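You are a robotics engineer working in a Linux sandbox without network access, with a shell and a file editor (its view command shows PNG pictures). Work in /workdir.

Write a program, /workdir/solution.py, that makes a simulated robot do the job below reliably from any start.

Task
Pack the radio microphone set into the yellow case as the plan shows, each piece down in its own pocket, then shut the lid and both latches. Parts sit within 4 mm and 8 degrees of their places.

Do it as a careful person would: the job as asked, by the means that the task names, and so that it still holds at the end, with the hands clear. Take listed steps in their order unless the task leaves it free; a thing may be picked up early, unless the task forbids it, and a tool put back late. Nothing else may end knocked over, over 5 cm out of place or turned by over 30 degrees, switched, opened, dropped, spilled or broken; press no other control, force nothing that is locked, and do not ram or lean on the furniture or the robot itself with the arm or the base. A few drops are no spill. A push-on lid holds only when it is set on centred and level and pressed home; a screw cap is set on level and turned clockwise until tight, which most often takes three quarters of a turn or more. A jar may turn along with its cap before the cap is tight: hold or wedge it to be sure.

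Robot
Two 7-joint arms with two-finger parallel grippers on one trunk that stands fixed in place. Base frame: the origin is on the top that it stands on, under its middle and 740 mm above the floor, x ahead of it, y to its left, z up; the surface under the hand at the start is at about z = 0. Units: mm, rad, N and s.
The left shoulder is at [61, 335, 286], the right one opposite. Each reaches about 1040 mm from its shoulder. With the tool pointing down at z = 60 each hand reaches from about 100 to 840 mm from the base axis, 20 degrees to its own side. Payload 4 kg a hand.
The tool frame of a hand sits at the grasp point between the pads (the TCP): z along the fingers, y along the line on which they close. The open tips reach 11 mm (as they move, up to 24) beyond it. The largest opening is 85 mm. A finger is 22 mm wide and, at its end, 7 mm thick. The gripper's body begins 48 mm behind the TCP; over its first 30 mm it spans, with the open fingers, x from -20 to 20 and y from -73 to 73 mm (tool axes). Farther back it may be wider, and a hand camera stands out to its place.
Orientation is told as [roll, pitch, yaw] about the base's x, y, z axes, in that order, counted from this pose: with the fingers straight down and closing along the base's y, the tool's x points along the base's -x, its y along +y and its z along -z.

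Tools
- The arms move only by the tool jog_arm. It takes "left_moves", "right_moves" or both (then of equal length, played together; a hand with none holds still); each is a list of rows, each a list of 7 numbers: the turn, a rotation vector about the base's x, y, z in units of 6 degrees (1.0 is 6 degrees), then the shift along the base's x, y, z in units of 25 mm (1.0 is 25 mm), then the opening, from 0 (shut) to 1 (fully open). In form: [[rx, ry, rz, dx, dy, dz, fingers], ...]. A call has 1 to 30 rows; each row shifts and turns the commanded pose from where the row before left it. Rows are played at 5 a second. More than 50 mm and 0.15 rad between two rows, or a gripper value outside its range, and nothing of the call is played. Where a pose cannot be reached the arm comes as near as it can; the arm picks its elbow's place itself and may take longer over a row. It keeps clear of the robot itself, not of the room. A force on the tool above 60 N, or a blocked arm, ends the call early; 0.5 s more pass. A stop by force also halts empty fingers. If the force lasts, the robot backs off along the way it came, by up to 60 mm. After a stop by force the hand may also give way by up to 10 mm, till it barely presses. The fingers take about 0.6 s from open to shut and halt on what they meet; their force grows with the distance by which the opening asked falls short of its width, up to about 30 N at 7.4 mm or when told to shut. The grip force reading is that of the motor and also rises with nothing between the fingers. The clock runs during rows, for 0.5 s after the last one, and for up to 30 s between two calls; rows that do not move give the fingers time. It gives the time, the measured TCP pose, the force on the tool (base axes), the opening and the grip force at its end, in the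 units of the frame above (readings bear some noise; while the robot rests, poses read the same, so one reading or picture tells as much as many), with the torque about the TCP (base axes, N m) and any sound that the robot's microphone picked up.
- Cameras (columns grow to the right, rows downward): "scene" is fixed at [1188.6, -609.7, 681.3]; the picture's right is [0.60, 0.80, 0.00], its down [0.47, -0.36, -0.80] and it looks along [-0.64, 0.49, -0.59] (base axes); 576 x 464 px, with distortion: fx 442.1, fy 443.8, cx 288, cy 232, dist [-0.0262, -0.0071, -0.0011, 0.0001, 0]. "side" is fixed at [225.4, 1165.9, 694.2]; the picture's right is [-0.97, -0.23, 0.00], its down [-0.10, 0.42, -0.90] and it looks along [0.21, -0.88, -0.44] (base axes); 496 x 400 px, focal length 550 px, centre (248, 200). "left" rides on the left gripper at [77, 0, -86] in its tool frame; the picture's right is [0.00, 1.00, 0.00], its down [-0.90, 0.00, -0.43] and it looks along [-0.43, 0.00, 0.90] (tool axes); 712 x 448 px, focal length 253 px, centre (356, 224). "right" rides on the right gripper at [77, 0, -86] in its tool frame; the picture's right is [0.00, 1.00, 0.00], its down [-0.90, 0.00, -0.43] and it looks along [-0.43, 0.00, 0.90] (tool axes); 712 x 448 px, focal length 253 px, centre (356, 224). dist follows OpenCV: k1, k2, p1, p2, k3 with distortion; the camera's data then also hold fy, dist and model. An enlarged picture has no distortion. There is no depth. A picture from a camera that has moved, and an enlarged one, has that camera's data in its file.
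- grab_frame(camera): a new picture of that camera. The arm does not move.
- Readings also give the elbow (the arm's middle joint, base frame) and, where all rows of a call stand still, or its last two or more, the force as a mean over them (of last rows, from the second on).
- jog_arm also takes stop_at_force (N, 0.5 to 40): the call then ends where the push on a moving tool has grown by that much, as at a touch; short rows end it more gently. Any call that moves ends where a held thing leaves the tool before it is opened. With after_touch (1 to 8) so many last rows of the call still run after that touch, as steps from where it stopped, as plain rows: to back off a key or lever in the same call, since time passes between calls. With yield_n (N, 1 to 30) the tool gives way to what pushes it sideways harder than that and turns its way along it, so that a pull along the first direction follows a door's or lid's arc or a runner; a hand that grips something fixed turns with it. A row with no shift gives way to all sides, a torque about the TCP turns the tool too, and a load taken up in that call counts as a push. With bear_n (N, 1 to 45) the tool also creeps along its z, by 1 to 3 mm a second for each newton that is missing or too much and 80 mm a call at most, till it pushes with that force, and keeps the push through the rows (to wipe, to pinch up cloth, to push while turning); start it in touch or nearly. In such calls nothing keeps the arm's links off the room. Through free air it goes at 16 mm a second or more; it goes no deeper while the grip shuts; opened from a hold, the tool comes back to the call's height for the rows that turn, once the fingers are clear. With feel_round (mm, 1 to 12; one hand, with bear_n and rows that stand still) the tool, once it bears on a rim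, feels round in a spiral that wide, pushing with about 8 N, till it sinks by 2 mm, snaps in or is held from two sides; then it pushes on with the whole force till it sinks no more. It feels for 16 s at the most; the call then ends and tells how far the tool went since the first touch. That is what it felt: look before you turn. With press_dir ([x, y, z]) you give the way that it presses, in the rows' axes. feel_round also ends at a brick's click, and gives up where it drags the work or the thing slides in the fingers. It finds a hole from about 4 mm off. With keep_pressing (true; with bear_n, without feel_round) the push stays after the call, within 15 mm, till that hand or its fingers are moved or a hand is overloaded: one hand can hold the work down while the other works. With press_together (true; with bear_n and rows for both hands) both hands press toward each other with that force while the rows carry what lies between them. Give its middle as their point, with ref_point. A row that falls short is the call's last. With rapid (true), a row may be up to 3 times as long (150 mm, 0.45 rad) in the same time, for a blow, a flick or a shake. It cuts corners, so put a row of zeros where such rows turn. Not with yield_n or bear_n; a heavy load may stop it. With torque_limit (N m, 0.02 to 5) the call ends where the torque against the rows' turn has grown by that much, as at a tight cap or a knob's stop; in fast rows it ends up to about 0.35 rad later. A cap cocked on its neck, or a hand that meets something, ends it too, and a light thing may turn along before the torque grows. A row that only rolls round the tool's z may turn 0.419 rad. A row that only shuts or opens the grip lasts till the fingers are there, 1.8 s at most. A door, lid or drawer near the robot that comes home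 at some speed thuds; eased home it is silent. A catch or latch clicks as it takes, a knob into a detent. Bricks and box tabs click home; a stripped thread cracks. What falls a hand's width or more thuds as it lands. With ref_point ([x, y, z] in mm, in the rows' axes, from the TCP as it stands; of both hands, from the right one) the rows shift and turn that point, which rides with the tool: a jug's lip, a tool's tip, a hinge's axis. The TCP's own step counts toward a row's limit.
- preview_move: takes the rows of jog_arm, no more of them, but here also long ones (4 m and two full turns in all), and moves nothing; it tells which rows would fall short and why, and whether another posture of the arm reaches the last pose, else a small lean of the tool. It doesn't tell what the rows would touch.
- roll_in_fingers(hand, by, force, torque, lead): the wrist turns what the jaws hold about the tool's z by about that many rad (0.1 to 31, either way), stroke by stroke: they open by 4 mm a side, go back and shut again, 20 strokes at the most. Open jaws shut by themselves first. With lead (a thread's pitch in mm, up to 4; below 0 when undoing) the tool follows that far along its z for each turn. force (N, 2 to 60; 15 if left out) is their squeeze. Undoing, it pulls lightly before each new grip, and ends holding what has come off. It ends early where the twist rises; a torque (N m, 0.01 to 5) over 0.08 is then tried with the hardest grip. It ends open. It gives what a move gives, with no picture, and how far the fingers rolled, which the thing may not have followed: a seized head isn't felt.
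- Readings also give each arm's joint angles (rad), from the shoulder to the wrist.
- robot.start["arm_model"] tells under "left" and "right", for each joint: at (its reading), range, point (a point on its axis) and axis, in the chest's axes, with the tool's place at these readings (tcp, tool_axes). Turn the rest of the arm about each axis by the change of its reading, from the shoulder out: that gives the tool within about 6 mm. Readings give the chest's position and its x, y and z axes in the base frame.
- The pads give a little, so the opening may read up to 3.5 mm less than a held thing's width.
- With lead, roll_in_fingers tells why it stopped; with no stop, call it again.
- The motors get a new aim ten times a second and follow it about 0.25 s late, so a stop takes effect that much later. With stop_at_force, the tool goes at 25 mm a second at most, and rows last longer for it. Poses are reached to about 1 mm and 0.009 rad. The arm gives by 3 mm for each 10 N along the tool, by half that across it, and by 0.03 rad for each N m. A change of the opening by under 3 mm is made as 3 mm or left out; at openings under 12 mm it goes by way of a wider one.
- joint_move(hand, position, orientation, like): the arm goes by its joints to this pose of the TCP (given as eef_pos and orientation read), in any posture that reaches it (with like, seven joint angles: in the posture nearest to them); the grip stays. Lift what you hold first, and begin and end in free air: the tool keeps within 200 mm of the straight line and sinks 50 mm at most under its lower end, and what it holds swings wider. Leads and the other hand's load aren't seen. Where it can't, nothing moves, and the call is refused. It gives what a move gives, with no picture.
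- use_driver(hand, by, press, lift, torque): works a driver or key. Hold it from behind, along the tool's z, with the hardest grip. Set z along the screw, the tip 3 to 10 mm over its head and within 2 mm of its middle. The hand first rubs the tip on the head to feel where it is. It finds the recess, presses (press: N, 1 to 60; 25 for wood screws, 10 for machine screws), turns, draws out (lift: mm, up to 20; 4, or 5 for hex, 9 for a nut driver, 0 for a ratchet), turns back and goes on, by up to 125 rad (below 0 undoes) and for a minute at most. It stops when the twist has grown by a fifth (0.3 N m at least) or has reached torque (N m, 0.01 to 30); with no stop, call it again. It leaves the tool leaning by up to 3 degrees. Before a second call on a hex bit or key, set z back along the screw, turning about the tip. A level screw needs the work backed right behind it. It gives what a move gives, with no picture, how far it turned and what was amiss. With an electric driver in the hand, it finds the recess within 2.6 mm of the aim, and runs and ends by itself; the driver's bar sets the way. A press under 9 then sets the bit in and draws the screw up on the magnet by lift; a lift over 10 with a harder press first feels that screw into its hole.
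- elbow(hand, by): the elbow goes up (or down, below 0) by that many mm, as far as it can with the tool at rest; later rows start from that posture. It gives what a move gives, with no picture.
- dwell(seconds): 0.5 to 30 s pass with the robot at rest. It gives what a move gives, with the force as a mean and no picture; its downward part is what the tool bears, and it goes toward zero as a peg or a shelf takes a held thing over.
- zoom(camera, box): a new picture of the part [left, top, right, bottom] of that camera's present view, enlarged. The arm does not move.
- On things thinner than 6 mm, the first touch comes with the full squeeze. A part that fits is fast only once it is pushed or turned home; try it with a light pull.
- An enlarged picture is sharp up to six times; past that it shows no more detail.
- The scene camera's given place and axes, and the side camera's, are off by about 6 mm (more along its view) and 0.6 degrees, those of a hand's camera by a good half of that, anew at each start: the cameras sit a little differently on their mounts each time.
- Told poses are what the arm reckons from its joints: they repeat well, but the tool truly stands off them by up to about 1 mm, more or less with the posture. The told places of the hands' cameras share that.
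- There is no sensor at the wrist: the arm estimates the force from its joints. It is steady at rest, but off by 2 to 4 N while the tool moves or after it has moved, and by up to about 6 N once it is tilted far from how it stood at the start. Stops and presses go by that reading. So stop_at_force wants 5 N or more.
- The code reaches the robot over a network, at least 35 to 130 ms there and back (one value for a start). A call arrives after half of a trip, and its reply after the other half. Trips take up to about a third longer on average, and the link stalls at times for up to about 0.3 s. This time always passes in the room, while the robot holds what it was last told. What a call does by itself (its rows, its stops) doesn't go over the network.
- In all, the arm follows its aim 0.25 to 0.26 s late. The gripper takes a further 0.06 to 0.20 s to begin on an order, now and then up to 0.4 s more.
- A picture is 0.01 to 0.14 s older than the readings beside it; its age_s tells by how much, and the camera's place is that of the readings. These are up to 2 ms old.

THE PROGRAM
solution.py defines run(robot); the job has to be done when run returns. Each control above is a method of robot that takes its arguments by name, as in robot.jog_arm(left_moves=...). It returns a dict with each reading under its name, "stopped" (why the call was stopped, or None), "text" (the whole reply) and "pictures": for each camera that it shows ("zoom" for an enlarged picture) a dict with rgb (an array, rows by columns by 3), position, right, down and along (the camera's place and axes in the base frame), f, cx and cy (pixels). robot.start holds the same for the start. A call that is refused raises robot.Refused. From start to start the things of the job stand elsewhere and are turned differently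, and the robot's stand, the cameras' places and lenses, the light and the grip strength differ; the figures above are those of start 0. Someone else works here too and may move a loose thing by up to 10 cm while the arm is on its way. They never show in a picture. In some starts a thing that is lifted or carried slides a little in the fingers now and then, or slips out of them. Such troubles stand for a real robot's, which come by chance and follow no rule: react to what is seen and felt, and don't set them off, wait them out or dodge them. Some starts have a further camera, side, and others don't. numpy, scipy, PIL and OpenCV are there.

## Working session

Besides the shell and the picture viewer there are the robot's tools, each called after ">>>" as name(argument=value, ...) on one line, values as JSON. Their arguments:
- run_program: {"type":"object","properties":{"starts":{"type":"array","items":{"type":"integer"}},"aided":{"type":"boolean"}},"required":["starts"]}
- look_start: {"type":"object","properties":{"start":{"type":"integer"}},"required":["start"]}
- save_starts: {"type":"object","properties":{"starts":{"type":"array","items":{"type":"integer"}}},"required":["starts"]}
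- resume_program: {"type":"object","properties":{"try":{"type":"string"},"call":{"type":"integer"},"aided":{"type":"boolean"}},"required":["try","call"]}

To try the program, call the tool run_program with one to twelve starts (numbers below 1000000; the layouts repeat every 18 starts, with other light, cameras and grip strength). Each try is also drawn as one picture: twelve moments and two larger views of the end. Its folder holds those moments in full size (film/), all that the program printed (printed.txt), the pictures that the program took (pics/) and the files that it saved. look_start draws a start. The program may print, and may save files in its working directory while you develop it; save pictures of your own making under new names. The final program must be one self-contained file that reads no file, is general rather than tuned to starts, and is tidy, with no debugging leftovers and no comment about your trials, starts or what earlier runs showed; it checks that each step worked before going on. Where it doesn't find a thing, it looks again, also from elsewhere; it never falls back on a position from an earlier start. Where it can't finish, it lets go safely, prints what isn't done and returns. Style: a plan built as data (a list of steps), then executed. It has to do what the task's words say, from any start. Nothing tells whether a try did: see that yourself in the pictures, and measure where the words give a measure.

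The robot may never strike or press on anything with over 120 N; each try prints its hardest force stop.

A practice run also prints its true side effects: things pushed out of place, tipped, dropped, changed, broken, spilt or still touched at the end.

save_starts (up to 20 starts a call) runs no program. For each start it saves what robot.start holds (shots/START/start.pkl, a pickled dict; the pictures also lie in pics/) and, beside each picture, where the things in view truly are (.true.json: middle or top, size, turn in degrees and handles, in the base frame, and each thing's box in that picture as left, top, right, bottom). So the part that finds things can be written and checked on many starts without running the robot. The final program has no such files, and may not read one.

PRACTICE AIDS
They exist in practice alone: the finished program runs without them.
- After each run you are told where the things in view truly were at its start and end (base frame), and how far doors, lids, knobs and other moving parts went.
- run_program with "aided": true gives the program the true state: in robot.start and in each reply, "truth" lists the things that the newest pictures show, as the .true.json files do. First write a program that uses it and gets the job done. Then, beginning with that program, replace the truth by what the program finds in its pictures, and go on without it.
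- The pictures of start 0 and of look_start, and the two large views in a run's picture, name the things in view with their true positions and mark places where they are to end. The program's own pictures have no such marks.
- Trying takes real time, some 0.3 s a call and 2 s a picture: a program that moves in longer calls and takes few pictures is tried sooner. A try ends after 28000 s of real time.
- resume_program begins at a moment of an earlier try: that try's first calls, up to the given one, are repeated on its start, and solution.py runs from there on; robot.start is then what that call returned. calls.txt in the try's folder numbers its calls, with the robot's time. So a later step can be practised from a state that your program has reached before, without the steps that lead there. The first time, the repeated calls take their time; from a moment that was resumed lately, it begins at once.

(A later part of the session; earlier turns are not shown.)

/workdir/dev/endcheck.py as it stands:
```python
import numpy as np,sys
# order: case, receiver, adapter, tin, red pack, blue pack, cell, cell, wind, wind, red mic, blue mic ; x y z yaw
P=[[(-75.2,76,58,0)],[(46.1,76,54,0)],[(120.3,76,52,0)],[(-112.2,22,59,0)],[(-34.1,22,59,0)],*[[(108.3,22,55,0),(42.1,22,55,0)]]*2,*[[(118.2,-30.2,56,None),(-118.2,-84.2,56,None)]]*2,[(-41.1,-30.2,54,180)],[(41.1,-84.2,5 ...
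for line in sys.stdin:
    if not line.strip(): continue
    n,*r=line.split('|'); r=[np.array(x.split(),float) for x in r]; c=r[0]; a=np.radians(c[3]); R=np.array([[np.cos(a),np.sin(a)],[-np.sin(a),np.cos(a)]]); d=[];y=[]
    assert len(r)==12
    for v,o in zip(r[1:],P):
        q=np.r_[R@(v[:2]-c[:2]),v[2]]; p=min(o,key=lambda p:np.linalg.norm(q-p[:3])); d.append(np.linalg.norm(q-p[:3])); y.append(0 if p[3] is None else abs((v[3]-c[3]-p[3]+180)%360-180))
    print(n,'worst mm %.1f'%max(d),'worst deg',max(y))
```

View /tmp/final_check3.png

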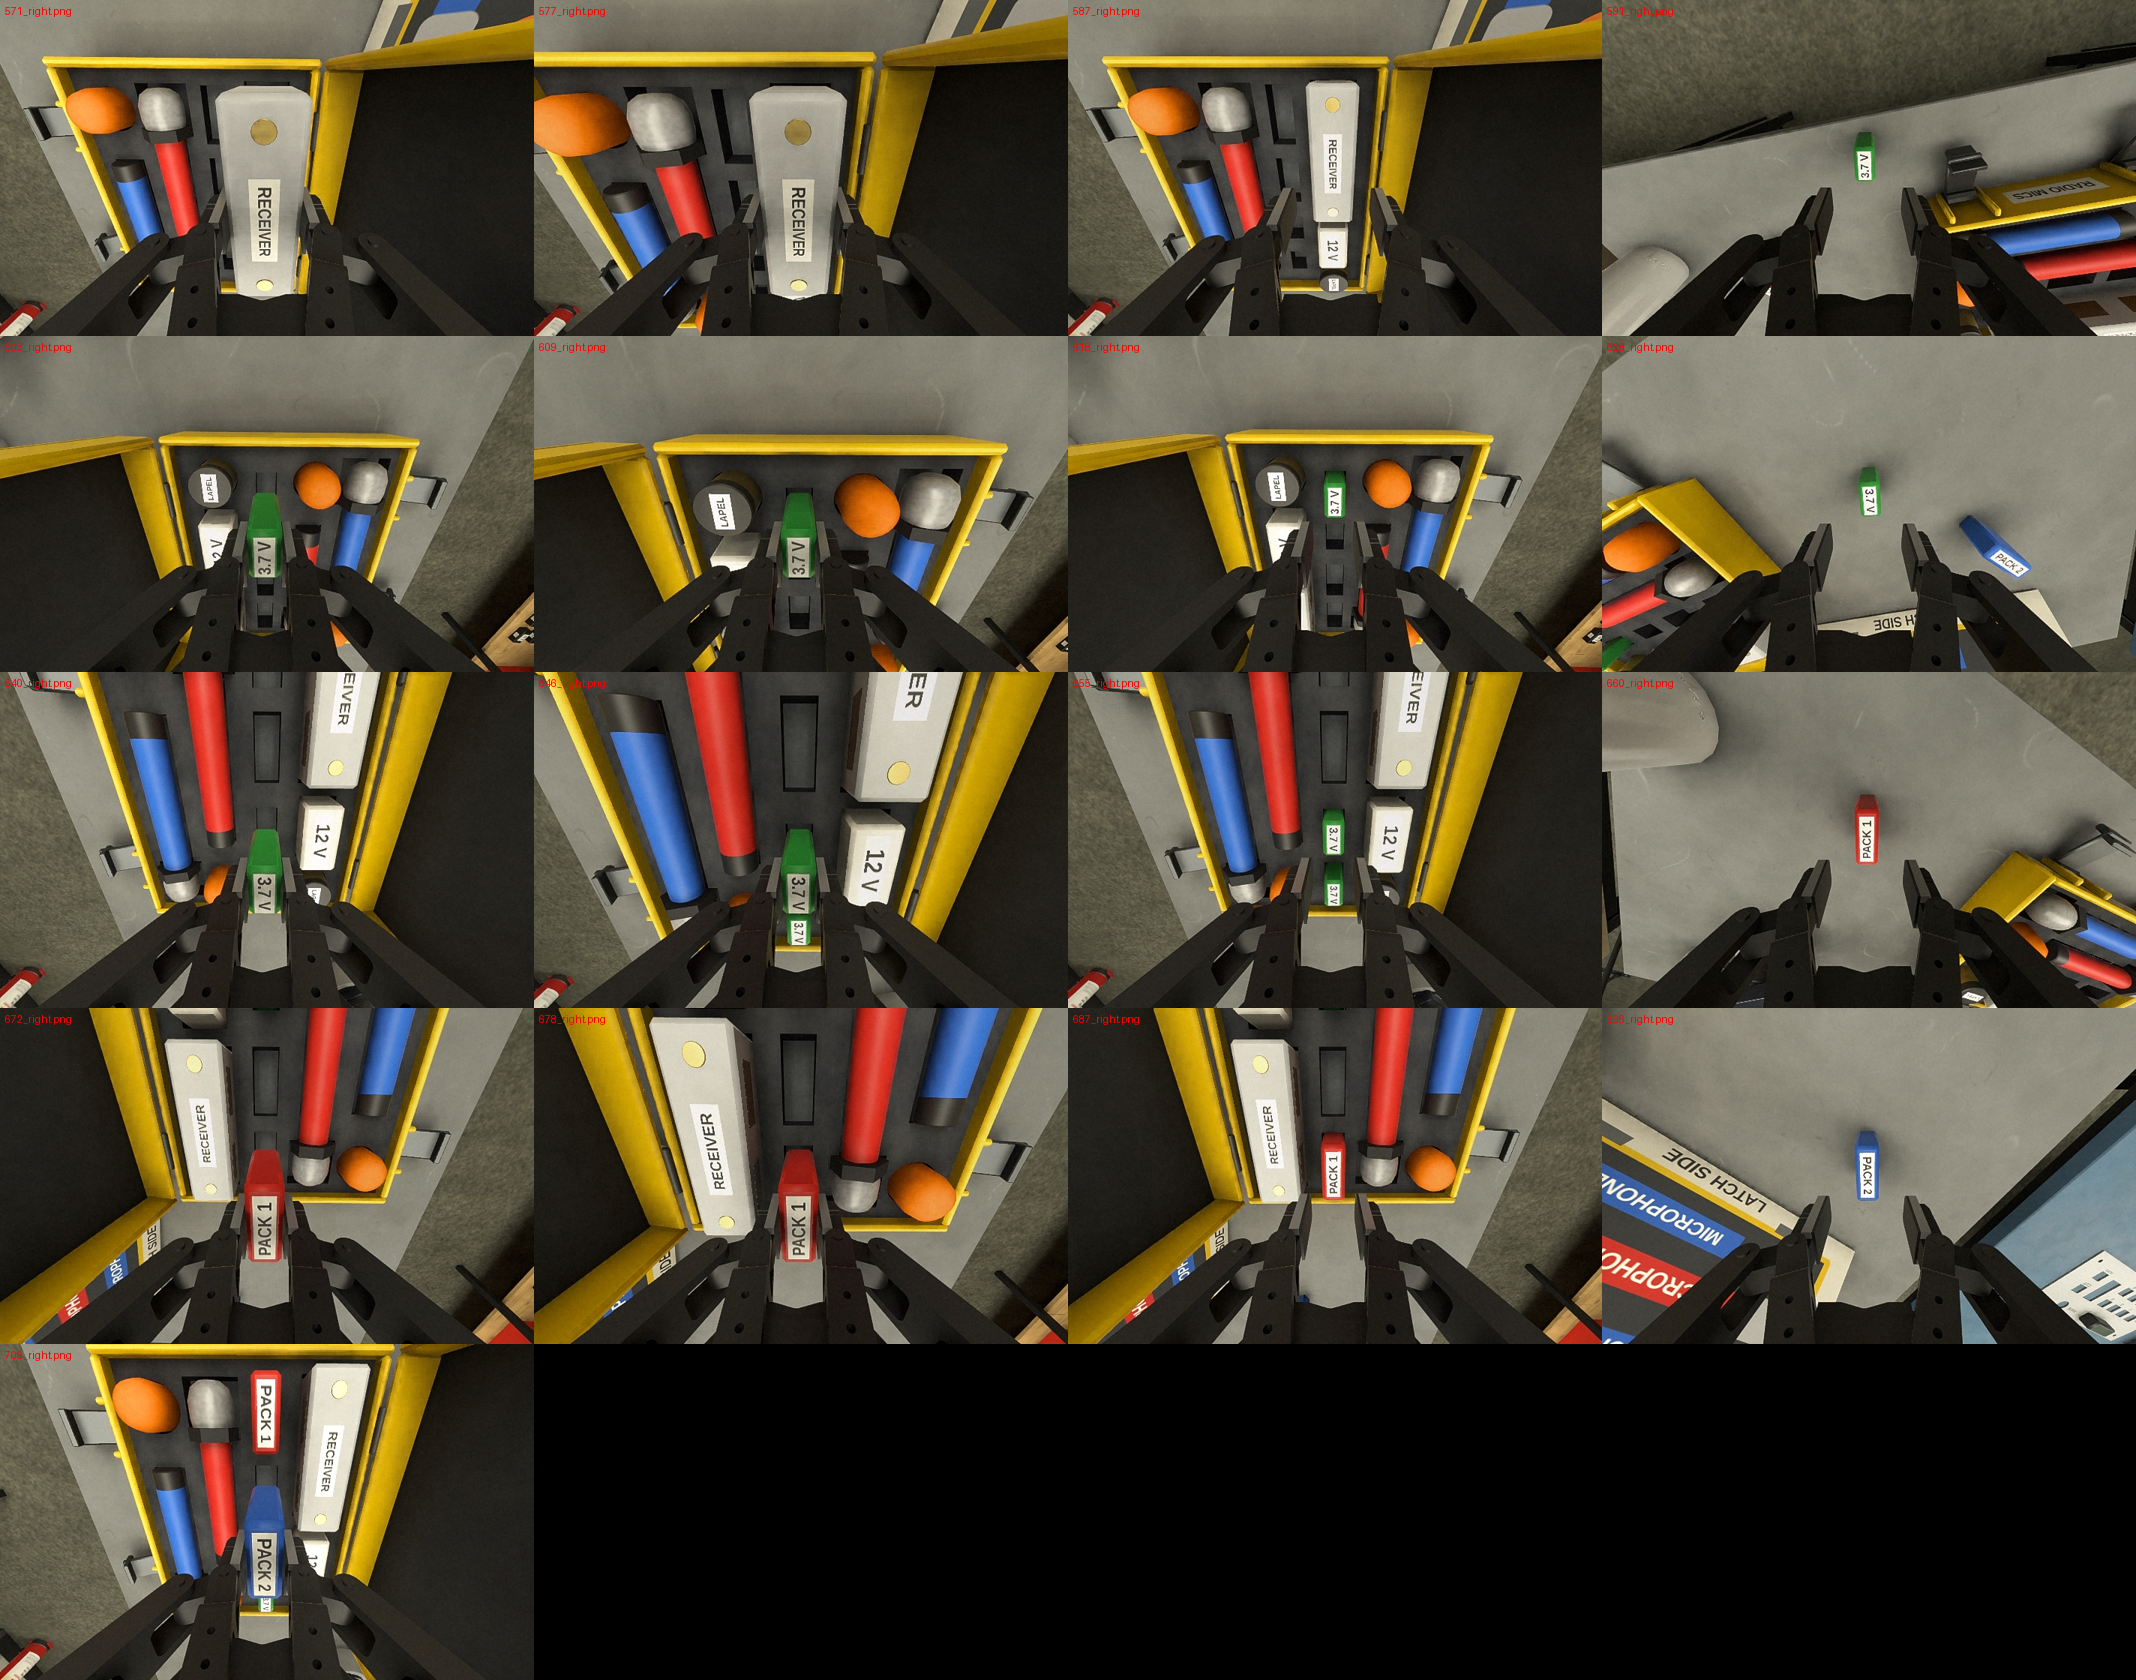

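>>> run_program(starts=[180,181,182,183,184,185,186,187,188,189,190,191])

```text
start 180: the program ran to its end; ended at 1244 s after 749 calls; force stops 0; side effects: none; picture: runs/040_start180/film.png
truly, at the start (base frame, mm): yellow case middle [400.0, -103.0, 31.0], turned 127.0 degrees; radio receiver middle [580.0, -452.0, 32.0], turned 132.0 degrees; mains adapter middle [127.0, 70.0, 28.0], turned 66.0 degrees; lapel tin middle [161.0, -148.0, 26.0], turned 93.0 degrees; red belt pack middle [420.0, 153.0, 33.0], turned 131.0 degrees; blue belt pack middle [654.0, -235.0, 33.0], turned 28.0 degrees; spare cell middle [858.0, -301.0, 29.0], turned 42.0 degrees; spare cell middle [286.0, 151.0, 29.0], turned 6.0 degrees; windshield middle [531.0, -335.0, 30.0], turned -28.0 degrees; windshield middle [234.0, 108.0, 30.0], turned 117.0 degrees; red vocal microphone middle [748.0, -190.0, 19.0], turned -42.0 degrees; blue vocal microphone middle [309.0, 256.0, 19.0], turned 135.0 degrees; packing plan middle [452.0, -555.0, 133.0], turned 135.0 degrees; yellow case right latch middle [476.0, 78.0, 23.0], turned to 70.0 degrees (shut 0.0, open 70.0); yellow case lid middle [254.0, -213.0, 183.0], turned to 100.0 degrees (shut 0.0, open 100.0); yellow case left latch middle [595.0, -82.0, 23.0], turned to 70.0 degrees (shut 0.0, open 70.0)
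truly, at the end (base frame, mm): yellow case middle [400.0, -103.0, 31.0], turned 127.0 degrees; radio receiver middle [385.0, -209.0, 58.0], turned 127.0 degrees; mains adapter middle [312.0, -112.0, 54.0], turned 127.0 degrees; lapel tin middle [267.0, -52.0, 52.0], turned 127.0 degrees; red belt pack middle [448.0, -205.0, 59.0], turned 127.0 degrees; blue belt pack middle [403.0, -143.0, 59.0], turned 127.0 degrees; spare cell middle [358.0, -83.0, 55.0], turned 127.0 degrees; spare cell middle [318.0, -30.0, 55.0], turned 127.0 degrees; windshield middle [538.0, -148.0, 56.0], turned 95.0 degrees; windshield middle [353.0, 8.0, 56.0], turned -113.0 degrees; red vocal microphone middle [449.0, -118.0, 54.0], turned -54.0 degrees; blue vocal microphone middle [443.0, -21.0, 54.0], turned 127.0 degrees; packing plan middle [452.0, -555.0, 133.0], turned 135.0 degrees
truly, parts that move: yellow case right latch turns from 0 (shut) to 70 (open) degrees: 70 at the start, -0 to 70 on the way, 0 at the end; yellow case lid turns from 0 (shut) to 100 (open) degrees: 100 at the start, -0 to 100 on the way, -0 at the end; yellow case left latch turns from 0 (shut) to 70 (open) degrees: 70 at the start, 0 to 70 on the way, 0 at the end
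The set is packed, and the lid and both latches are shut.

start 181: the program ran to its end; ended at 1054 s after 652 calls; force stops 1, the hardest at 60 N; side effects: none; picture: runs/040_start181/film.png
truly, at the start (base frame, mm): yellow case middle [459.0, -144.0, 31.0], turned 132.0 degrees; radio receiver middle [541.0, -444.0, 32.0], turned -43.0 degrees; mains adapter middle [240.0, 15.0, 28.0], turned -59.0 degrees; lapel tin middle [175.0, 194.0, 26.0], turned 147.0 degrees; red belt pack middle [302.0, 86.0, 33.0], turned 1.0 degrees; blue belt pack middle [629.0, -288.0, 33.0], turned -89.0 degrees; spare cell middle [700.0, -467.0, 29.0], turned 150.0 degrees; spare cell middle [200.0, 117.0, 29.0], turned -102.0 degrees; windshield middle [730.0, -377.0, 30.0], turned -80.0 degrees; windshield middle [72.0, 93.0, 30.0], turned 131.0 degrees; red vocal microphone middle [808.0, -257.0, 19.0], turned -40.0 degrees; blue vocal microphone middle [353.0, 205.0, 19.0], turned 136.0 degrees; yellow case lid middle [324.0, -267.0, 183.0], turned to 100.0 degrees (shut 0.0, open 100.0); yellow case right latch middle [516.0, 44.0, 23.0], turned to 70.0 degrees (shut 0.0, open 70.0); packing plan middle [433.0, -571.0, 133.0], turned 137.0 degrees; yellow case left latch middle [651.0, -104.0, 23.0], turned to 70.0 degrees (shut 0.0, open 70.0)
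truly, at the end (base frame, mm): yellow case middle [459.0, -145.0, 31.0], turned 132.0 degrees; radio receiver middle [454.0, -252.0, 58.0], turned 132.0 degrees; mains adapter middle [371.0, -161.0, 54.0], turned 132.0 degrees; lapel tin middle [322.0, -107.0, 52.0], turned 133.0 degrees; red belt pack middle [518.0, -242.0, 59.0], turned 132.0 degrees; blue belt pack middle [464.0, -184.0, 59.0], turned 133.0 degrees; spare cell middle [414.0, -129.0, 55.0], turned 132.0 degrees; spare cell middle [369.0, -79.0, 55.0], turned 133.0 degrees; windshield middle [600.0, -175.0, 56.0], turned 55.0 degrees; windshield middle [402.0, -38.0, 56.0], turned 84.0 degrees; red vocal microphone middle [508.0, -154.0, 54.0], turned -47.0 degrees; blue vocal microphone middle [493.0, -57.0, 54.0], turned 133.0 degrees; packing plan middle [433.0, -571.0, 133.0], turned 137.0 degrees
truly, parts that move: yellow case lid turns from 0 (shut) to 100 (open) degrees: 100 at the start, -0 to 100 on the way, -0 at the end; yellow case right latch turns from 0 (shut) to 70 (open) degrees: 70 at the start, -0 to 70 on the way, 0 at the end; yellow case left latch turns from 0 (shut) to 70 (open) degrees: 70 at the start, 0 to 70 on the way, 0 at the end
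The set is packed, and the lid and both latches are shut.

start 182: the program ran to its end; ended at 969 s after 636 calls; force stops 0; side effects: none; picture: runs/040_start182/film.png
truly, at the start (base frame, mm): yellow case middle [426.0, -107.0, 31.0], turned 134.0 degrees; radio receiver middle [579.0, -425.0, 32.0], turned 70.0 degrees; mains adapter middle [246.0, 64.0, 28.0], turned -48.0 degrees; lapel tin middle [-3.0, 176.0, 26.0], turned 136.0 degrees; red belt pack middle [93.0, 108.0, 33.0], turned 156.0 degrees; blue belt pack middle [643.0, -301.0, 33.0], turned 134.0 degrees; spare cell middle [515.0, -378.0, 29.0], turned 59.0 degrees; spare cell middle [316.0, 128.0, 29.0], turned -124.0 degrees; windshield middle [656.0, -221.0, 30.0], turned 107.0 degrees; windshield middle [150.0, 212.0, 30.0], turned 81.0 degrees; red vocal microphone middle [742.0, -204.0, 19.0], turned -47.0 degrees; blue vocal microphone middle [314.0, 251.0, 19.0], turned 132.0 degrees; yellow case lid middle [295.0, -235.0, 183.0], turned to 100.0 degrees (shut 0.0, open 100.0); yellow case right latch middle [477.0, 82.0, 23.0], turned to 70.0 degrees (shut 0.0, open 70.0); packing plan middle [423.0, -542.0, 133.0], turned 135.0 degrees; yellow case left latch middle [617.0, -61.0, 23.0], turned to 70.0 degrees (shut 0.0, open 70.0)
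truly, at the end (base frame, mm): yellow case middle [426.0, -107.0, 31.0], turned 134.0 degrees; radio receiver middle [424.0, -213.0, 58.0], turned 134.0 degrees; mains adapter middle [339.0, -127.0, 54.0], turned 134.0 degrees; lapel tin middle [287.0, -74.0, 52.0], turned 134.0 degrees; red belt pack middle [488.0, -202.0, 59.0], turned 134.0 degrees; blue belt pack middle [434.0, -147.0, 59.0], turned 134.0 degrees; spare cell middle [380.0, -93.0, 55.0], turned 134.0 degrees; spare cell middle [335.0, -46.0, 55.0], turned 134.0 degrees; windshield middle [568.0, -134.0, 56.0], turned -122.0 degrees; windshield middle [366.0, -1.0, 56.0], turned 126.0 degrees; red vocal microphone middle [475.0, -115.0, 54.0], turned -46.0 degrees; blue vocal microphone middle [457.0, -20.0, 54.0], turned 134.0 degrees; packing plan middle [423.0, -542.0, 133.0], turned 135.0 degrees
truly, parts that move: yellow case lid turns from 0 (shut) to 100 (open) degrees: 100 at the start, -0 to 100 on the way, -0 at the end; yellow case right latch turns from 0 (shut) to 70 (open) degrees: 70 at the start, -0 to 70 on the way, 0 at the end; yellow case left latch turns from 0 (shut) to 70 (open) degrees: 70 at the start, 0 to 70 on the way, 0 at the end
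fill the receiver pocket if that is easy: not where it was: receiver
The set is packed, and the lid and both latches are shut.

start 183: the program ran to its end; ended at 1105 s after 686 calls; force stops 0; side effects: none; picture: runs/040_start183/film.png
truly, at the start (base frame, mm): yellow case middle [396.0, -99.0, 31.0], turned 135.0 degrees; radio receiver middle [759.0, -381.0, 32.0], turned -180.0 degrees; mains adapter middle [136.0, -113.0, 28.0], turned 99.0 degrees; lapel tin middle [249.0, 125.0, 26.0], turned 95.0 degrees; red belt pack middle [187.0, 76.0, 33.0], turned -73.0 degrees; blue belt pack middle [585.0, -221.0, 33.0], turned 81.0 degrees; spare cell middle [525.0, -293.0, 29.0], turned 94.0 degrees; spare cell middle [152.0, 263.0, 29.0], turned -71.0 degrees; windshield middle [686.0, -263.0, 30.0], turned 28.0 degrees; windshield middle [127.0, 127.0, 30.0], turned 5.0 degrees; red vocal microphone middle [760.0, -207.0, 19.0], turned -44.0 degrees; blue vocal microphone middle [318.0, 241.0, 19.0], turned 129.0 degrees; yellow case lid middle [267.0, -228.0, 183.0], turned to 100.0 degrees (shut 0.0, open 100.0); yellow case right latch middle [445.0, 91.0, 23.0], turned to 70.0 degrees (shut 0.0, open 70.0); packing plan middle [442.0, -516.0, 133.0], turned 134.0 degrees; yellow case left latch middle [586.0, -50.0, 23.0], turned to 70.0 degrees (shut 0.0, open 70.0)
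truly, at the end (base frame, mm): yellow case middle [396.0, -99.0, 31.0], turned 135.0 degrees; radio receiver middle [395.0, -206.0, 58.0], turned 135.0 degrees; mains adapter middle [310.0, -120.0, 54.0], turned 135.0 degrees; lapel tin middle [258.0, -69.0, 52.0], turned 136.0 degrees; red belt pack middle [459.0, -194.0, 59.0], turned 135.0 degrees; blue belt pack middle [404.0, -138.0, 59.0], turned 135.0 degrees; spare cell middle [304.0, -38.0, 55.0], turned 135.0 degrees; spare cell middle [350.0, -85.0, 55.0], turned 135.0 degrees; windshield middle [538.0, -121.0, 56.0], turned -111.0 degrees; windshield middle [334.0, 5.0, 56.0], turned 138.0 degrees; red vocal microphone middle [447.0, -107.0, 54.0], turned -45.0 degrees; blue vocal microphone middle [426.0, -10.0, 54.0], turned 135.0 degrees; packing plan middle [442.0, -516.0, 133.0], turned 134.0 degrees
truly, parts that move: yellow case lid turns from 0 (shut) to 100 (open) degrees: 100 at the start, -0 to 100 on the way, -0 at the end; yellow case right latch turns from 0 (shut) to 70 (open) degrees: 70 at the start, -0 to 70 on the way, 0 at the end; yellow case left latch turns from 0 (shut) to 70 (open) degrees: 70 at the start, 0 to 70 on the way, 0 at the end
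The set is packed, and the lid and both latches are shut.

start 184: the program ran to its end; ended at 1020 s after 662 calls; force stops 0; side effects: none; picture: runs/040_start184/film.png
truly, at the start (base frame, mm): yellow case middle [391.0, -94.0, 31.0], turned 134.0 degrees; radio receiver middle [643.0, -338.0, 32.0], turned 126.0 degrees; mains adapter middle [-40.0, 157.0, 28.0], turned -146.0 degrees; lapel tin middle [146.0, -9.0, 26.0], turned 7.0 degrees; red belt pack middle [234.0, 83.0, 33.0], turned 49.0 degrees; blue belt pack middle [736.0, -270.0, 33.0], turned 108.0 degrees; spare cell middle [636.0, -83.0, 29.0], turned -63.0 degrees; spare cell middle [100.0, 135.0, 29.0], turned 142.0 degrees; windshield middle [503.0, -358.0, 30.0], turned 1.0 degrees; windshield middle [176.0, 164.0, 30.0], turned -52.0 degrees; red vocal microphone middle [761.0, -183.0, 19.0], turned -45.0 degrees; blue vocal microphone middle [323.0, 233.0, 19.0], turned 132.0 degrees; yellow case lid middle [260.0, -221.0, 183.0], turned to 100.0 degrees (shut 0.0, open 100.0); yellow case right latch middle [442.0, 96.0, 23.0], turned to 70.0 degrees (shut 0.0, open 70.0); yellow case left latch middle [582.0, -47.0, 23.0], turned to 70.0 degrees (shut 0.0, open 70.0); packing plan middle [442.0, -584.0, 133.0], turned 137.0 degrees
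truly, at the end (base frame, mm): yellow case middle [391.0, -94.0, 31.0], turned 134.0 degrees; radio receiver middle [389.0, -199.0, 58.0], turned 134.0 degrees; mains adapter middle [305.0, -113.0, 54.0], turned 134.0 degrees; lapel tin middle [253.0, -60.0, 52.0], turned 135.0 degrees; red belt pack middle [453.0, -189.0, 59.0], turned 134.0 degrees; blue belt pack middle [400.0, -132.0, 59.0], turned 134.0 degrees; spare cell middle [345.0, -79.0, 55.0], turned 134.0 degrees; spare cell middle [299.0, -31.0, 55.0], turned 134.0 degrees; windshield middle [534.0, -119.0, 56.0], turned 134.0 degrees; windshield middle [331.0, 12.0, 56.0], turned 177.0 degrees; red vocal microphone middle [441.0, -101.0, 54.0], turned -46.0 degrees; blue vocal microphone middle [423.0, -7.0, 54.0], turned 134.0 degrees; packing plan middle [442.0, -584.0, 133.0], turned 137.0 degrees
truly, parts that move: yellow case lid turns from 0 (shut) to 100 (open) degrees: 100 at the start, -0 to 100 on the way, -0 at the end; yellow case right latch turns from 0 (shut) to 70 (open) degrees: 70 at the start, 0 to 70 on the way, 0 at the end; yellow case left latch turns from 0 (shut) to 70 (open) degrees: 70 at the start, -0 to 70 on the way, 0 at the end
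The set is packed, and the lid and both latches are shut.

start 185: the program ran to its end; ended at 1015 s after 656 calls; force stops 0; side effects: none; picture: runs/040_start185/film.png
truly, at the start (base frame, mm): yellow case middle [431.0, -134.0, 31.0], turned 135.0 degrees; radio receiver middle [582.0, -405.0, 32.0], turned 77.0 degrees; mains adapter middle [186.0, -42.0, 28.0], turned -126.0 degrees; lapel tin middle [108.0, 47.0, 26.0], turned 3.0 degrees; red belt pack middle [229.0, 24.0, 33.0], turned 126.0 degrees; blue belt pack middle [800.0, -347.0, 33.0], turned 26.0 degrees; spare cell middle [645.0, -246.0, 29.0], turned 64.0 degrees; spare cell middle [438.0, 117.0, 29.0], turned -118.0 degrees; windshield middle [564.0, -28.0, 30.0], turned 125.0 degrees; windshield middle [231.0, 205.0, 30.0], turned -134.0 degrees; red vocal microphone middle [793.0, -235.0, 19.0], turned -47.0 degrees; blue vocal microphone middle [330.0, 211.0, 19.0], turned 137.0 degrees; yellow case lid middle [302.0, -263.0, 183.0], turned to 100.0 degrees (shut 0.0, open 100.0); yellow case right latch middle [480.0, 56.0, 23.0], turned to 70.0 degrees (shut 0.0, open 70.0); yellow case left latch middle [622.0, -85.0, 23.0], turned to 70.0 degrees (shut 0.0, open 70.0)
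truly, at the end (base frame, mm): yellow case middle [431.0, -134.0, 31.0], turned 135.0 degrees; radio receiver middle [431.0, -241.0, 58.0], turned 135.0 degrees; mains adapter middle [345.0, -155.0, 54.0], turned 135.0 degrees; lapel tin middle [293.0, -103.0, 52.0], turned 134.0 degrees; red belt pack middle [494.0, -228.0, 59.0], turned 135.0 degrees; blue belt pack middle [439.0, -173.0, 59.0], turned 135.0 degrees; spare cell middle [386.0, -120.0, 55.0], turned 135.0 degrees; spare cell middle [340.0, -74.0, 55.0], turned 135.0 degrees; windshield middle [369.0, -30.0, 56.0], turned -100.0 degrees; windshield middle [574.0, -159.0, 56.0], turned 97.0 degrees; red vocal microphone middle [482.0, -141.0, 54.0], turned -45.0 degrees; blue vocal microphone middle [462.0, -46.0, 54.0], turned 135.0 degrees; packing plan middle [460.0, -635.0, 133.0], turned 138.0 degrees
truly, parts that move: yellow case lid turns from 0 (shut) to 100 (open) degrees: 100 at the start, -0 to 100 on the way, -0 at the end; yellow case right latch turns from 0 (shut) to 70 (open) degrees: 70 at the start, 0 to 70 on the way, 0 at the end; yellow case left latch turns from 0 (shut) to 70 (open) degrees: 70 at the start, 0 to 70 on the way, 0 at the end
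The set is packed, and the lid and both latches are shut.

start 186: the program ran to its end; ended at 1111 s after 718 calls; force stops 0; side effects: none; picture: runs/040_start186/film.png
truly, at the start (base frame, mm): yellow case middle [403.0, -83.0, 31.0], turned 134.0 degrees; radio receiver middle [543.0, -378.0, 32.0], turned -63.0 degrees; mains adapter middle [161.0, 3.0, 28.0], turned 37.0 degrees; lapel tin middle [169.0, 146.0, 26.0], turned -73.0 degrees; red belt pack middle [97.0, -38.0, 33.0], turned 120.0 degrees; blue belt pack middle [656.0, -349.0, 33.0], turned -147.0 degrees; spare cell middle [719.0, -383.0, 29.0], turned -169.0 degrees; spare cell middle [256.0, 186.0, 29.0], turned -60.0 degrees; windshield middle [679.0, -438.0, 30.0], turned -70.0 degrees; windshield middle [267.0, 84.0, 30.0], turned 32.0 degrees; red vocal microphone middle [713.0, -180.0, 19.0], turned -60.0 degrees; blue vocal microphone middle [291.0, 249.0, 19.0], turned 139.0 degrees; yellow case lid middle [271.0, -209.0, 183.0], turned to 100.0 degrees (shut 0.0, open 100.0); yellow case right latch middle [456.0, 107.0, 23.0], turned to 70.0 degrees (shut 0.0, open 70.0); packing plan middle [492.0, -564.0, 133.0], turned 132.0 degrees; yellow case left latch middle [594.0, -38.0, 23.0], turned to 70.0 degrees (shut 0.0, open 70.0)
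truly, at the end (base frame, mm): yellow case middle [403.0, -83.0, 31.0], turned 134.0 degrees; radio receiver middle [401.0, -189.0, 58.0], turned 134.0 degrees; mains adapter middle [317.0, -102.0, 54.0], turned 134.0 degrees; lapel tin middle [264.0, -49.0, 52.0], turned 139.0 degrees; red belt pack middle [464.0, -178.0, 59.0], turned 134.0 degrees; blue belt pack middle [411.0, -122.0, 59.0], turned 134.0 degrees; spare cell middle [358.0, -67.0, 55.0], turned 134.0 degrees; spare cell middle [312.0, -20.0, 55.0], turned 134.0 degrees; windshield middle [544.0, -111.0, 56.0], turned 55.0 degrees; windshield middle [343.0, 22.0, 56.0], turned -105.0 degrees; red vocal microphone middle [453.0, -91.0, 54.0], turned -46.0 degrees; blue vocal microphone middle [436.0, 5.0, 54.0], turned 134.0 degrees; packing plan middle [492.0, -564.0, 133.0], turned 132.0 degrees
truly, parts that move: yellow case lid turns from 0 (shut) to 100 (open) degrees: 100 at the start, -0 to 100 on the way, -0 at the end; yellow case right latch turns from 0 (shut) to 70 (open) degrees: 70 at the start, 0 to 70 on the way, 0 at the end; yellow case left latch turns from 0 (shut) to 70 (open) degrees: 70 at the start, 0 to 70 on the way, 0 at the end
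park a hand: the left hand has no clear way
park a hand: the left hand has no clear way
The set is packed, and the lid and both latches are shut.

start 187: the program ran to its end; ended at 2323 s after 1530 calls; force stops 0; side effects: none; picture: runs/040_start187/film.png
truly, at the start (base frame, mm): yellow case middle [408.0, -121.0, 31.0], turned 131.0 degrees; radio receiver middle [801.0, -468.0, 32.0], turned 146.0 degrees; mains adapter middle [132.0, 10.0, 28.0], turned -120.0 degrees; lapel tin middle [250.0, 53.0, 26.0], turned -118.0 degrees; red belt pack middle [92.0, -229.0, 33.0], turned -6.0 degrees; blue belt pack middle [542.0, -372.0, 33.0], turned -168.0 degrees; spare cell middle [598.0, -403.0, 29.0], turned -139.0 degrees; spare cell middle [-8.0, -87.0, 29.0], turned -133.0 degrees; windshield middle [613.0, -292.0, 30.0], turned -114.0 degrees; windshield middle [177.0, 128.0, 30.0], turned -109.0 degrees; red vocal microphone middle [726.0, -231.0, 19.0], turned -42.0 degrees; blue vocal microphone middle [262.0, 175.0, 19.0], turned 136.0 degrees; packing plan middle [418.0, -570.0, 133.0], turned 132.0 degrees; yellow case lid middle [271.0, -241.0, 183.0], turned to 100.0 degrees (shut 0.0, open 100.0); yellow case right latch middle [470.0, 66.0, 23.0], turned to 70.0 degrees (shut 0.0, open 70.0); yellow case left latch middle [601.0, -85.0, 23.0], turned to 70.0 degrees (shut 0.0, open 70.0)
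truly, at the end (base frame, mm): yellow case middle [408.0, -121.0, 31.0], turned 131.0 degrees; radio receiver middle [401.0, -227.0, 58.0], turned 131.0 degrees; mains adapter middle [320.0, -136.0, 54.0], turned 131.0 degrees; lapel tin middle [272.0, -80.0, 52.0], turned 131.0 degrees; red belt pack middle [464.0, -220.0, 59.0], turned 131.0 degrees; blue belt pack middle [414.0, -161.0, 59.0], turned 131.0 degrees; spare cell middle [320.0, -54.0, 55.0], turned 131.0 degrees; spare cell middle [365.0, -104.0, 55.0], turned 131.0 degrees; windshield middle [549.0, -153.0, 56.0], turned 23.0 degrees; windshield middle [353.0, -12.0, 56.0], turned -161.0 degrees; red vocal microphone middle [458.0, -131.0, 54.0], turned -49.0 degrees; blue vocal microphone middle [445.0, -35.0, 54.0], turned 131.0 degrees; packing plan middle [418.0, -570.0, 133.0], turned 132.0 degrees
truly, parts that move: yellow case lid turns from 0 (shut) to 100 (open) degrees: 100 at the start, -0 to 100 on the way, -0 at the end; yellow case right latch turns from 0 (shut) to 70 (open) degrees: 70 at the start, 0 to 70 on the way, 0 at the end; yellow case left latch turns from 0 (shut) to 70 (open) degrees: 70 at the start, 0 to 70 on the way, 0 at the end
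fill the inner cell pocket: the fingers missed the spare cell
fill the inner cell pocket: the fingers missed the spare cell
fill the inner cell pocket: the fingers missed the spare cell
fill the inner cell pocket: the fingers missed the spare cell
fill the inner cell pocket: the fingers touched something at the spare cell
fill the inner cell pocket: the fingers missed the spare cell
fill the outer belt pack pocket: the left hand fell short
The set is packed, and the lid and both latches are shut.

start 188: the program ran to its end; ended at 2211 s after 1067 calls; force stops 0; side effects: none; picture: runs/040_start188/film.png
truly, at the start (base frame, mm): yellow case middle [388.0, -81.0, 31.0], turned 140.0 degrees; radio receiver middle [543.0, -430.0, 32.0], turned -69.0 degrees; mains adapter middle [140.0, 116.0, 28.0], turned -152.0 degrees; lapel tin middle [300.0, 141.0, 26.0], turned 131.0 degrees; red belt pack middle [148.0, 239.0, 33.0], turned -149.0 degrees; blue belt pack middle [320.0, -365.0, 33.0], turned 60.0 degrees; spare cell middle [722.0, -265.0, 29.0], turned 35.0 degrees; spare cell middle [165.0, 9.0, 29.0], turned -114.0 degrees; windshield middle [636.0, -364.0, 30.0], turned -48.0 degrees; windshield middle [8.0, 192.0, 30.0], turned 158.0 degrees; red vocal microphone middle [748.0, -182.0, 19.0], turned -40.0 degrees; blue vocal microphone middle [279.0, 271.0, 19.0], turned 127.0 degrees; yellow case lid middle [271.0, -221.0, 183.0], turned to 100.0 degrees (shut 0.0, open 100.0); yellow case right latch middle [420.0, 113.0, 23.0], turned to 70.0 degrees (shut 0.0, open 70.0); yellow case left latch middle [574.0, -16.0, 23.0], turned to 70.0 degrees (shut 0.0, open 70.0); packing plan middle [449.0, -604.0, 133.0],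 turned 131.0 degrees
truly, at the end (base frame, mm): yellow case middle [388.0, -81.0, 31.0], turned 140.0 degrees; radio receiver middle [396.0, -188.0, 58.0], turned 140.0 degrees; mains adapter middle [304.0, -109.0, 54.0], turned 140.0 degrees; lapel tin middle [246.0, -61.0, 52.0], turned 141.0 degrees; red belt pack middle [460.0, -171.0, 59.0], turned 140.0 degrees; blue belt pack middle [399.0, -119.0, 59.0], turned 140.0 degrees; spare cell middle [342.0, -70.0, 55.0], turned 140.0 degrees; spare cell middle [291.0, -29.0, 55.0], turned 140.0 degrees; windshield middle [533.0, -92.0, 56.0], turned -176.0 degrees; windshield middle [317.0, 18.0, 56.0], turned 27.0 degrees; red vocal microphone middle [282.0, 273.0, 18.0], turned -176.0 degrees; blue vocal microphone middle [411.0, 9.0, 54.0], turned 140.0 degrees; packing plan middle [449.0, -604.0, 133.0], turned 131.0 degrees; yellow case lid middle [271.0, -221.0, 184.0], turned to 99.9 degrees (shut 0.0, open 100.0)
truly, parts that move: yellow case lid turns from 0 (shut) to 100 (open) degrees: 100 at the start, 75.3 to 100 on the way, 99.9 at the end; yellow case right latch turns from 0 (shut) to 70 (open) degrees: 70 at the start, 70 to 70 on the way, 70 at the end; yellow case left latch turns from 0 (shut) to 70 (open) degrees: 70 at the start, 70 to 70 on the way, 70 at the end
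fill the rear microphone pocket if that is easy: the red microphone does not sit in the rear microphone pocket
fill the rear microphone pocket if that is easy: not where it was: red belt pack, blue microphone, lapel tin
fill the rear microphone pocket if that is easy: not where it was: red belt pack, blue microphone, lapel tin, red microphone
fill the rear microphone pocket if that is easy: not where it was: red belt pack, blue microphone, lapel tin, red microphone
fill the front microphone pocket if that is easy: not where it was: red belt pack, blue microphone, red microphone
fill the right windshield pocket if that is easy: not where it was: windshield, mains adapter
fill the rear microphone pocket: the red microphone does not sit in the rear microphone pocket
fill the rear microphone pocket: not where it was: red microphone
fill the rear microphone pocket: not where it was: red microphone
fill the rear microphone pocket: not where it was: red microphone
fill the rear microphone pocket: not where it was: red microphone
fill the rear microphone pocket: not where it was: red microphone
check the pockets: not where it was: red microphone
check the pockets: no hand has room to move the red microphone
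check the pockets: no hand has room to move the red microphone
check the pockets: no hand has room to move the red microphone
check the pockets: no hand has room to move the red microphone
check the pockets: no hand has room to move the red microphone
Not done: could not check the pockets; the rear microphone pocket is not filled; the lid is not shut; the left latch is not shut; the right latch is not shut

start 189: the program ran to its end; ended at 1238 s after 734 calls; force stops 0; side effects: none; picture: runs/040_start189/film.png
truly, at the start (base frame, mm): yellow case middle [425.0, -91.0, 31.0], turned 138.0 degrees; radio receiver middle [472.0, -393.0, 32.0], turned 136.0 degrees; mains adapter middle [152.0, -43.0, 28.0], turned 53.0 degrees; lapel tin middle [241.0, 160.0, 26.0], turned -44.0 degrees; red belt pack middle [179.0, 299.0, 33.0], turned -177.0 degrees; blue belt pack middle [583.0, -382.0, 33.0], turned -74.0 degrees; spare cell middle [665.0, -320.0, 29.0], turned 59.0 degrees; spare cell middle [147.0, 58.0, 29.0], turned -55.0 degrees; windshield middle [647.0, -251.0, 30.0], turned 45.0 degrees; windshield middle [248.0, 37.0, 30.0], turned 79.0 degrees; red vocal microphone middle [784.0, -235.0, 19.0], turned -46.0 degrees; blue vocal microphone middle [317.0, 229.0, 19.0], turned 139.0 degrees; yellow case lid middle [302.0, -226.0, 183.0], turned to 100.0 degrees (shut 0.0, open 100.0); yellow case right latch middle [465.0, 101.0, 23.0], turned to 70.0 degrees (shut 0.0, open 70.0); yellow case left latch middle [613.0, -33.0, 23.0], turned to 70.0 degrees (shut 0.0, open 70.0); packing plan middle [430.0, -621.0, 133.0], turned 135.0 degrees
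truly, at the end (base frame, mm): yellow case middle [425.0, -91.0, 31.0], turned 138.0 degrees; radio receiver middle [429.0, -197.0, 58.0], turned 138.0 degrees; mains adapter middle [340.0, -115.0, 54.0], turned 138.0 degrees; lapel tin middle [285.0, -67.0, 52.0], turned 138.0 degrees; red belt pack middle [492.0, -182.0, 59.0], turned 138.0 degrees; blue belt pack middle [436.0, -131.0, 59.0], turned 138.0 degrees; spare cell middle [379.0, -78.0, 55.0], turned 138.0 degrees; spare cell middle [329.0, -34.0, 55.0], turned 138.0 degrees; windshield middle [569.0, -108.0, 56.0], turned -172.0 degrees; windshield middle [357.0, 10.0, 56.0], turned -48.0 degrees; red vocal microphone middle [474.0, -96.0, 54.0], turned -42.0 degrees; blue vocal microphone middle [451.0, -1.0, 54.0], turned 138.0 degrees; packing plan middle [430.0, -621.0, 133.0], turned 135.0 degrees
truly, parts that move: yellow case lid turns from 0 (shut) to 100 (open) degrees: 100 at the start, -0 to 100 on the way, -0 at the end; yellow case right latch turns from 0 (shut) to 70 (open) degrees: 70 at the start, -0 to 70 on the way, 0 at the end; yellow case left latch turns from 0 (shut) to 70 (open) degrees: 70 at the start, 0 to 70 on the way, 0 at the end
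fill the receiver pocket if that is easy: the receiver does not sit in the receiver pocket
The set is packed, and the lid and both latches are shut.

start 190: the program ran to its end; ended at 1080 s after 674 calls; force stops 0; side effects: none; picture: runs/040_start190/film.png
truly, at the start (base frame, mm): yellow case middle [396.0, -99.0, 31.0], turned 135.0 degrees; radio receiver middle [511.0, -391.0, 32.0], turned -48.0 degrees; mains adapter middle [180.0, 186.0, 28.0], turned -45.0 degrees; lapel tin middle [81.0, -73.0, 26.0], turned 100.0 degrees; red belt pack middle [130.0, 128.0, 33.0], turned 109.0 degrees; blue belt pack middle [570.0, -19.0, 33.0], turned 30.0 degrees; spare cell middle [600.0, -186.0, 29.0], turned 110.0 degrees; spare cell middle [402.0, 129.0, 29.0], turned 53.0 degrees; windshield middle [674.0, -284.0, 30.0], turned -21.0 degrees; windshield middle [194.0, 39.0, 30.0], turned -100.0 degrees; red vocal microphone middle [736.0, -189.0, 19.0], turned -35.0 degrees; blue vocal microphone middle [293.0, 218.0, 19.0], turned 141.0 degrees; yellow case right latch middle [445.0, 91.0, 23.0], turned to 70.0 degrees (shut 0.0, open 70.0); yellow case lid middle [267.0, -228.0, 183.0], turned to 100.0 degrees (shut 0.0, open 100.0); packing plan middle [436.0, -549.0, 133.0], turned 133.0 degrees; yellow case left latch middle [586.0, -50.0, 23.0], turned to 70.0 degrees (shut 0.0, open 70.0)
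truly, at the end (base frame, mm): yellow case middle [396.0, -99.0, 31.0], turned 135.0 degrees; radio receiver middle [396.0, -206.0, 58.0], turned 134.0 degrees; mains adapter middle [310.0, -120.0, 54.0], turned 135.0 degrees; red belt pack middle [459.0, -193.0, 59.0], turned 135.0 degrees; blue belt pack middle [404.0, -138.0, 59.0], turned 135.0 degrees; spare cell middle [351.0, -85.0, 55.0], turned 135.0 degrees; spare cell middle [304.0, -38.0, 55.0], turned 135.0 degrees; windshield middle [539.0, -123.0, 56.0], turned -156.0 degrees; windshield middle [333.0, 6.0, 56.0], turned 126.0 degrees; red vocal microphone middle [447.0, -107.0, 54.0], turned -45.0 degrees; blue vocal microphone middle [427.0, -11.0, 54.0], turned 135.0 degrees; packing plan middle [436.0, -549.0, 133.0], turned 133.0 degrees
truly, parts that move: yellow case right latch turns from 0 (shut) to 70 (open) degrees: 70 at the start, -0 to 70 on the way, 0 at the end; yellow case lid turns from 0 (shut) to 100 (open) degrees: 100 at the start, -0 to 100 on the way, -0 at the end; yellow case left latch turns from 0 (shut) to 70 (open) degrees: 70 at the start, 0 to 70 on the way, 0 at the end
fill the inner belt pack pocket if that is easy: the right hand was stopped (stopped in row 6 (right hand): the held thing left the tool; the commanded pose is now the measured one)
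free the right hand: the blue belt pack has slipped out of the fingers
The set is packed, and the lid and both latches are shut.

start 191: the program ran to its end; ended at 951 s after 639 calls; force stops 0; side effects: none; picture: runs/040_start191/film.png
truly, at the start (base frame, mm): yellow case middle [431.0, -134.0, 31.0], turned 135.0 degrees; radio receiver middle [599.0, -331.0, 32.0], turned -99.0 degrees; mains adapter middle [168.0, 62.0, 28.0], turned 127.0 degrees; lapel tin middle [125.0, 151.0, 26.0], turned -115.0 degrees; blue belt pack middle [618.0, -483.0, 33.0], turned 70.0 degrees; spare cell middle [679.0, -436.0, 29.0], turned 34.0 degrees; spare cell middle [207.0, 287.0, 29.0], turned 147.0 degrees; windshield middle [775.0, -424.0, 30.0], turned -27.0 degrees; windshield middle [520.0, 15.0, 30.0], turned 119.0 degrees; red vocal microphone middle [783.0, -233.0, 19.0], turned -47.0 degrees; blue vocal microphone middle [296.0, 173.0, 19.0], turned 140.0 degrees; yellow case lid middle [302.0, -263.0, 183.0], turned to 100.0 degrees (shut 0.0, open 100.0); packing plan middle [445.0, -575.0, 133.0], turned 137.0 degrees; yellow case right latch middle [480.0, 56.0, 23.0], turned to 70.0 degrees (shut 0.0, open 70.0); yellow case left latch middle [622.0, -85.0, 23.0], turned to 70.0 degrees (shut 0.0, open 70.0)
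truly, at the end (base frame, mm): yellow case middle [431.0, -134.0, 31.0], turned 135.0 degrees; radio receiver middle [432.0, -241.0, 58.0], turned 135.0 degrees; mains adapter middle [345.0, -154.0, 54.0], turned 135.0 degrees; lapel tin middle [293.0, -103.0, 52.0], turned 134.0 degrees; blue belt pack middle [440.0, -175.0, 59.0], turned 135.0 degrees; spare cell middle [387.0, -121.0, 55.0], turned 135.0 degrees; spare cell middle [340.0, -74.0, 55.0], turned 135.0 degrees; windshield middle [575.0, -158.0, 56.0], turned -165.0 degrees; windshield middle [370.0, -29.0, 56.0], turned -17.0 degrees; red vocal microphone middle [481.0, -142.0, 54.0], turned -45.0 degrees; blue vocal microphone middle [463.0, -47.0, 54.0], turned 135.0 degrees; packing plan middle [445.0, -575.0, 133.0], turned 137.0 degrees
truly, parts that move: yellow case lid turns from 0 (shut) to 100 (open) degrees: 100 at the start, -0 to 100 on the way, -0 at the end; yellow case right latch turns from 0 (shut) to 70 (open) degrees: 70 at the start, 0 to 70 on the way, 0 at the end; yellow case left latch turns from 0 (shut) to 70 (open) degrees: 70 at the start, -0 to 70 on the way, 0 at the end
The set is packed, and the lid and both latches are shut.
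```

```bash
cd /workdir && mkdir -p out && cat > out/ends_040.txt <<'E'
180|400 -103 31 127|385 -209 58 127|312 -112 54 127|267 -52 52 127|448 -205 59 127|403 -143 59 127|358 -83 55 127|318 -30 55 127|538 -148 56 95|353 8 56 -113|449 -118 54 -54|443 -21 54 127
181|459 -145 31 132|454 -252 58 132|371 -161 54 132|322 -107 52 133|518 -242 59 132|464 -184 59 133|414 -129 55 132|369 -79 55 133|600 -175 56 55|402 -38 56 84|508 -154 54 -47|493 -57 54 133
182|426 -107 31 134|424 -213 58 134|339 -127 54 134|287 -74 52 134|488 -202 59 134|434 -147 59 134|380 -93 55 134|335 -46 55 134|568 -134 56 -122|366 -1 56 126|475 -115 54 -46|457 -20 54 134
183|396 -99 31 135|395 -206 58 135|310 -120 54 135|258 -69 52 136|459 -194 59 135|404 -138 59 135|304 -38 55 135|350 -85 55 135|538 -121 56 -111|334 5 56 138|447 -107 54 -45|426 -10 54 135
184|391 -94 31 134|389 -199 58 134|305 -113 54 134|253 -60 52 135|453 -189 59 134|400 -132 59 134|345 -79 55 134|299 -31 55 134|534 -119 56 134|331 12 56 177|441 -101 54 -46|423 -7 54 134
185|431 -134 31 135|431 -241 58 135|345 -155 54 135|293 -103 52 134|494 -228 59 135|439 -173 59 135|386 -120 55 135|340 -74 55 135|369 -30 56 -100|574 -159 56 97|482 -141 54 -45|462 -46 54 135
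186|403 -83 31 134|401 -189 58 134|317 -102 54 134|264 -49 52 139|464 -178 59 134|411 -122 59 134|358 -67 55 134|312 -20 55 134|544 -111 56 55|343 22 56 -105|453 -91 54 -46|436 5 54 134
187|408 -121 31 131|401 -227 58 131|320 -136 54 131|272 -80 52 131|464 -220 59 131|414 -161 59 131|320 -54 55 131|365 -104 55 131|549 -153 56 23|353 -12 56 -161|458 -131 54 -49|445 -35 54 131
189|425 -91 31 138|429 -197 58 138|340 -115 54 138|285 -67 52 138|492 -182 59 138|436 -131 59 138|379 -78 55 138|329 -34 55 138|569 -108 56 -172|357 10 56 -48|474 -96 54 -42|451 -1 54 138
E
python dev/endcheck.py < out/ends_040.txt; ls dev src 2>/dev/null; wc -l solution.py; cat dev/build.py | head -50
```

```text
180 worst mm 2.1 worst deg 1.0
181 worst mm 1.8 worst deg 1.0
182 worst mm 1.6 worst deg 0.0
183 worst mm 2.3 worst deg 1.0
184 worst mm 2.1 worst deg 1.0
185 worst mm 1.5 worst deg 1.0
186 worst mm 2.2 worst deg 5.0
187 worst mm 2.0 worst deg 0.0
189 worst mm 1.8 worst deg 0.0
dev:
a1.py
a10.py
a11.py
a12.py
a13.py
a14.py
a15.py
a2.py
a3.py
a4.py
a5.py
a6.py
a7.py
a8.py
a9.py
b140.py
b141.py
base.py
brief.sh
build.py
c1.py
c2.py
c3.py
c4.py
c5.py
c6.py
debug.py
drops.py
e1.py
edit1.py
edit2.py
edit3.py
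endcheck.py
ex1.py
ex10.py
ex11.py
ex2.py
ex3.py
ex4.py
ex5.py
ex6.py
ex7.py
ex8.py
ex9.py
fake.py
h1.py
h2.py
h3.py
h4.py
h5.py
jit.py
k1.py
kin0.py
l1.py
l2.py
l3.py
l4.py
la1.py
la2.py
la3.py
la4.py
la5.py
la6.py
la7.py
la8.py
la9.py
lb1.py
lb2.py
lb3.py
lb4.py
lb5.py
lib.py
lk.py
lk2.py
m1.py
m2.py
m3.py
m4.py
m5.py
m6.py
m7.py
m8.py
m9.py
mont.py
o1.py
o2.py
o3.py
o4.py
o5.py
only_survey.py
p1.py
p2.py
p3.py
probe.py
probe2.py
q1.py
q2.py
q3.py
q4.py
q5.py
q6.py
r1.py
s1.py
s2.py
s3.py
s4.py
show.py
show2.py
show3.py
sub.py
summ.py
t1.py
t2.py
t3.py
t4.py
tools.py
v1.py
v2.py
v3.py
v4.py
v5.py
v6.py
v7.py
v8.py
vis.py
watches.py
x1.py
x2.py

src:
0_head.py
a_geometry.py
b_things.py
c_arm.py
d_grasps.py
e_pictures.py
f_outlines.py
g_finding.py
h_hand.py
i_workplace.py
j_packing.py
k_closing.py
l_job.py
z_plan.py
2515 solution.py
import glob,sys
src='\n\n'.join(open(f).read().rstrip('\n')+'\n' for f in sorted(glob.glob('/workdir/src/*.py')))
src=src.replace("import Rotation\n\n\n#","import Rotation\n\n#")
for extra in sys.argv[1:]: src+='\n\n'+open('/workdir/dev/'+extra+'.py').read()
compile(src,'solution.py','exec'); open('/workdir/solution.py','w').write(src); print(len(src.splitlines()),'lines')
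```

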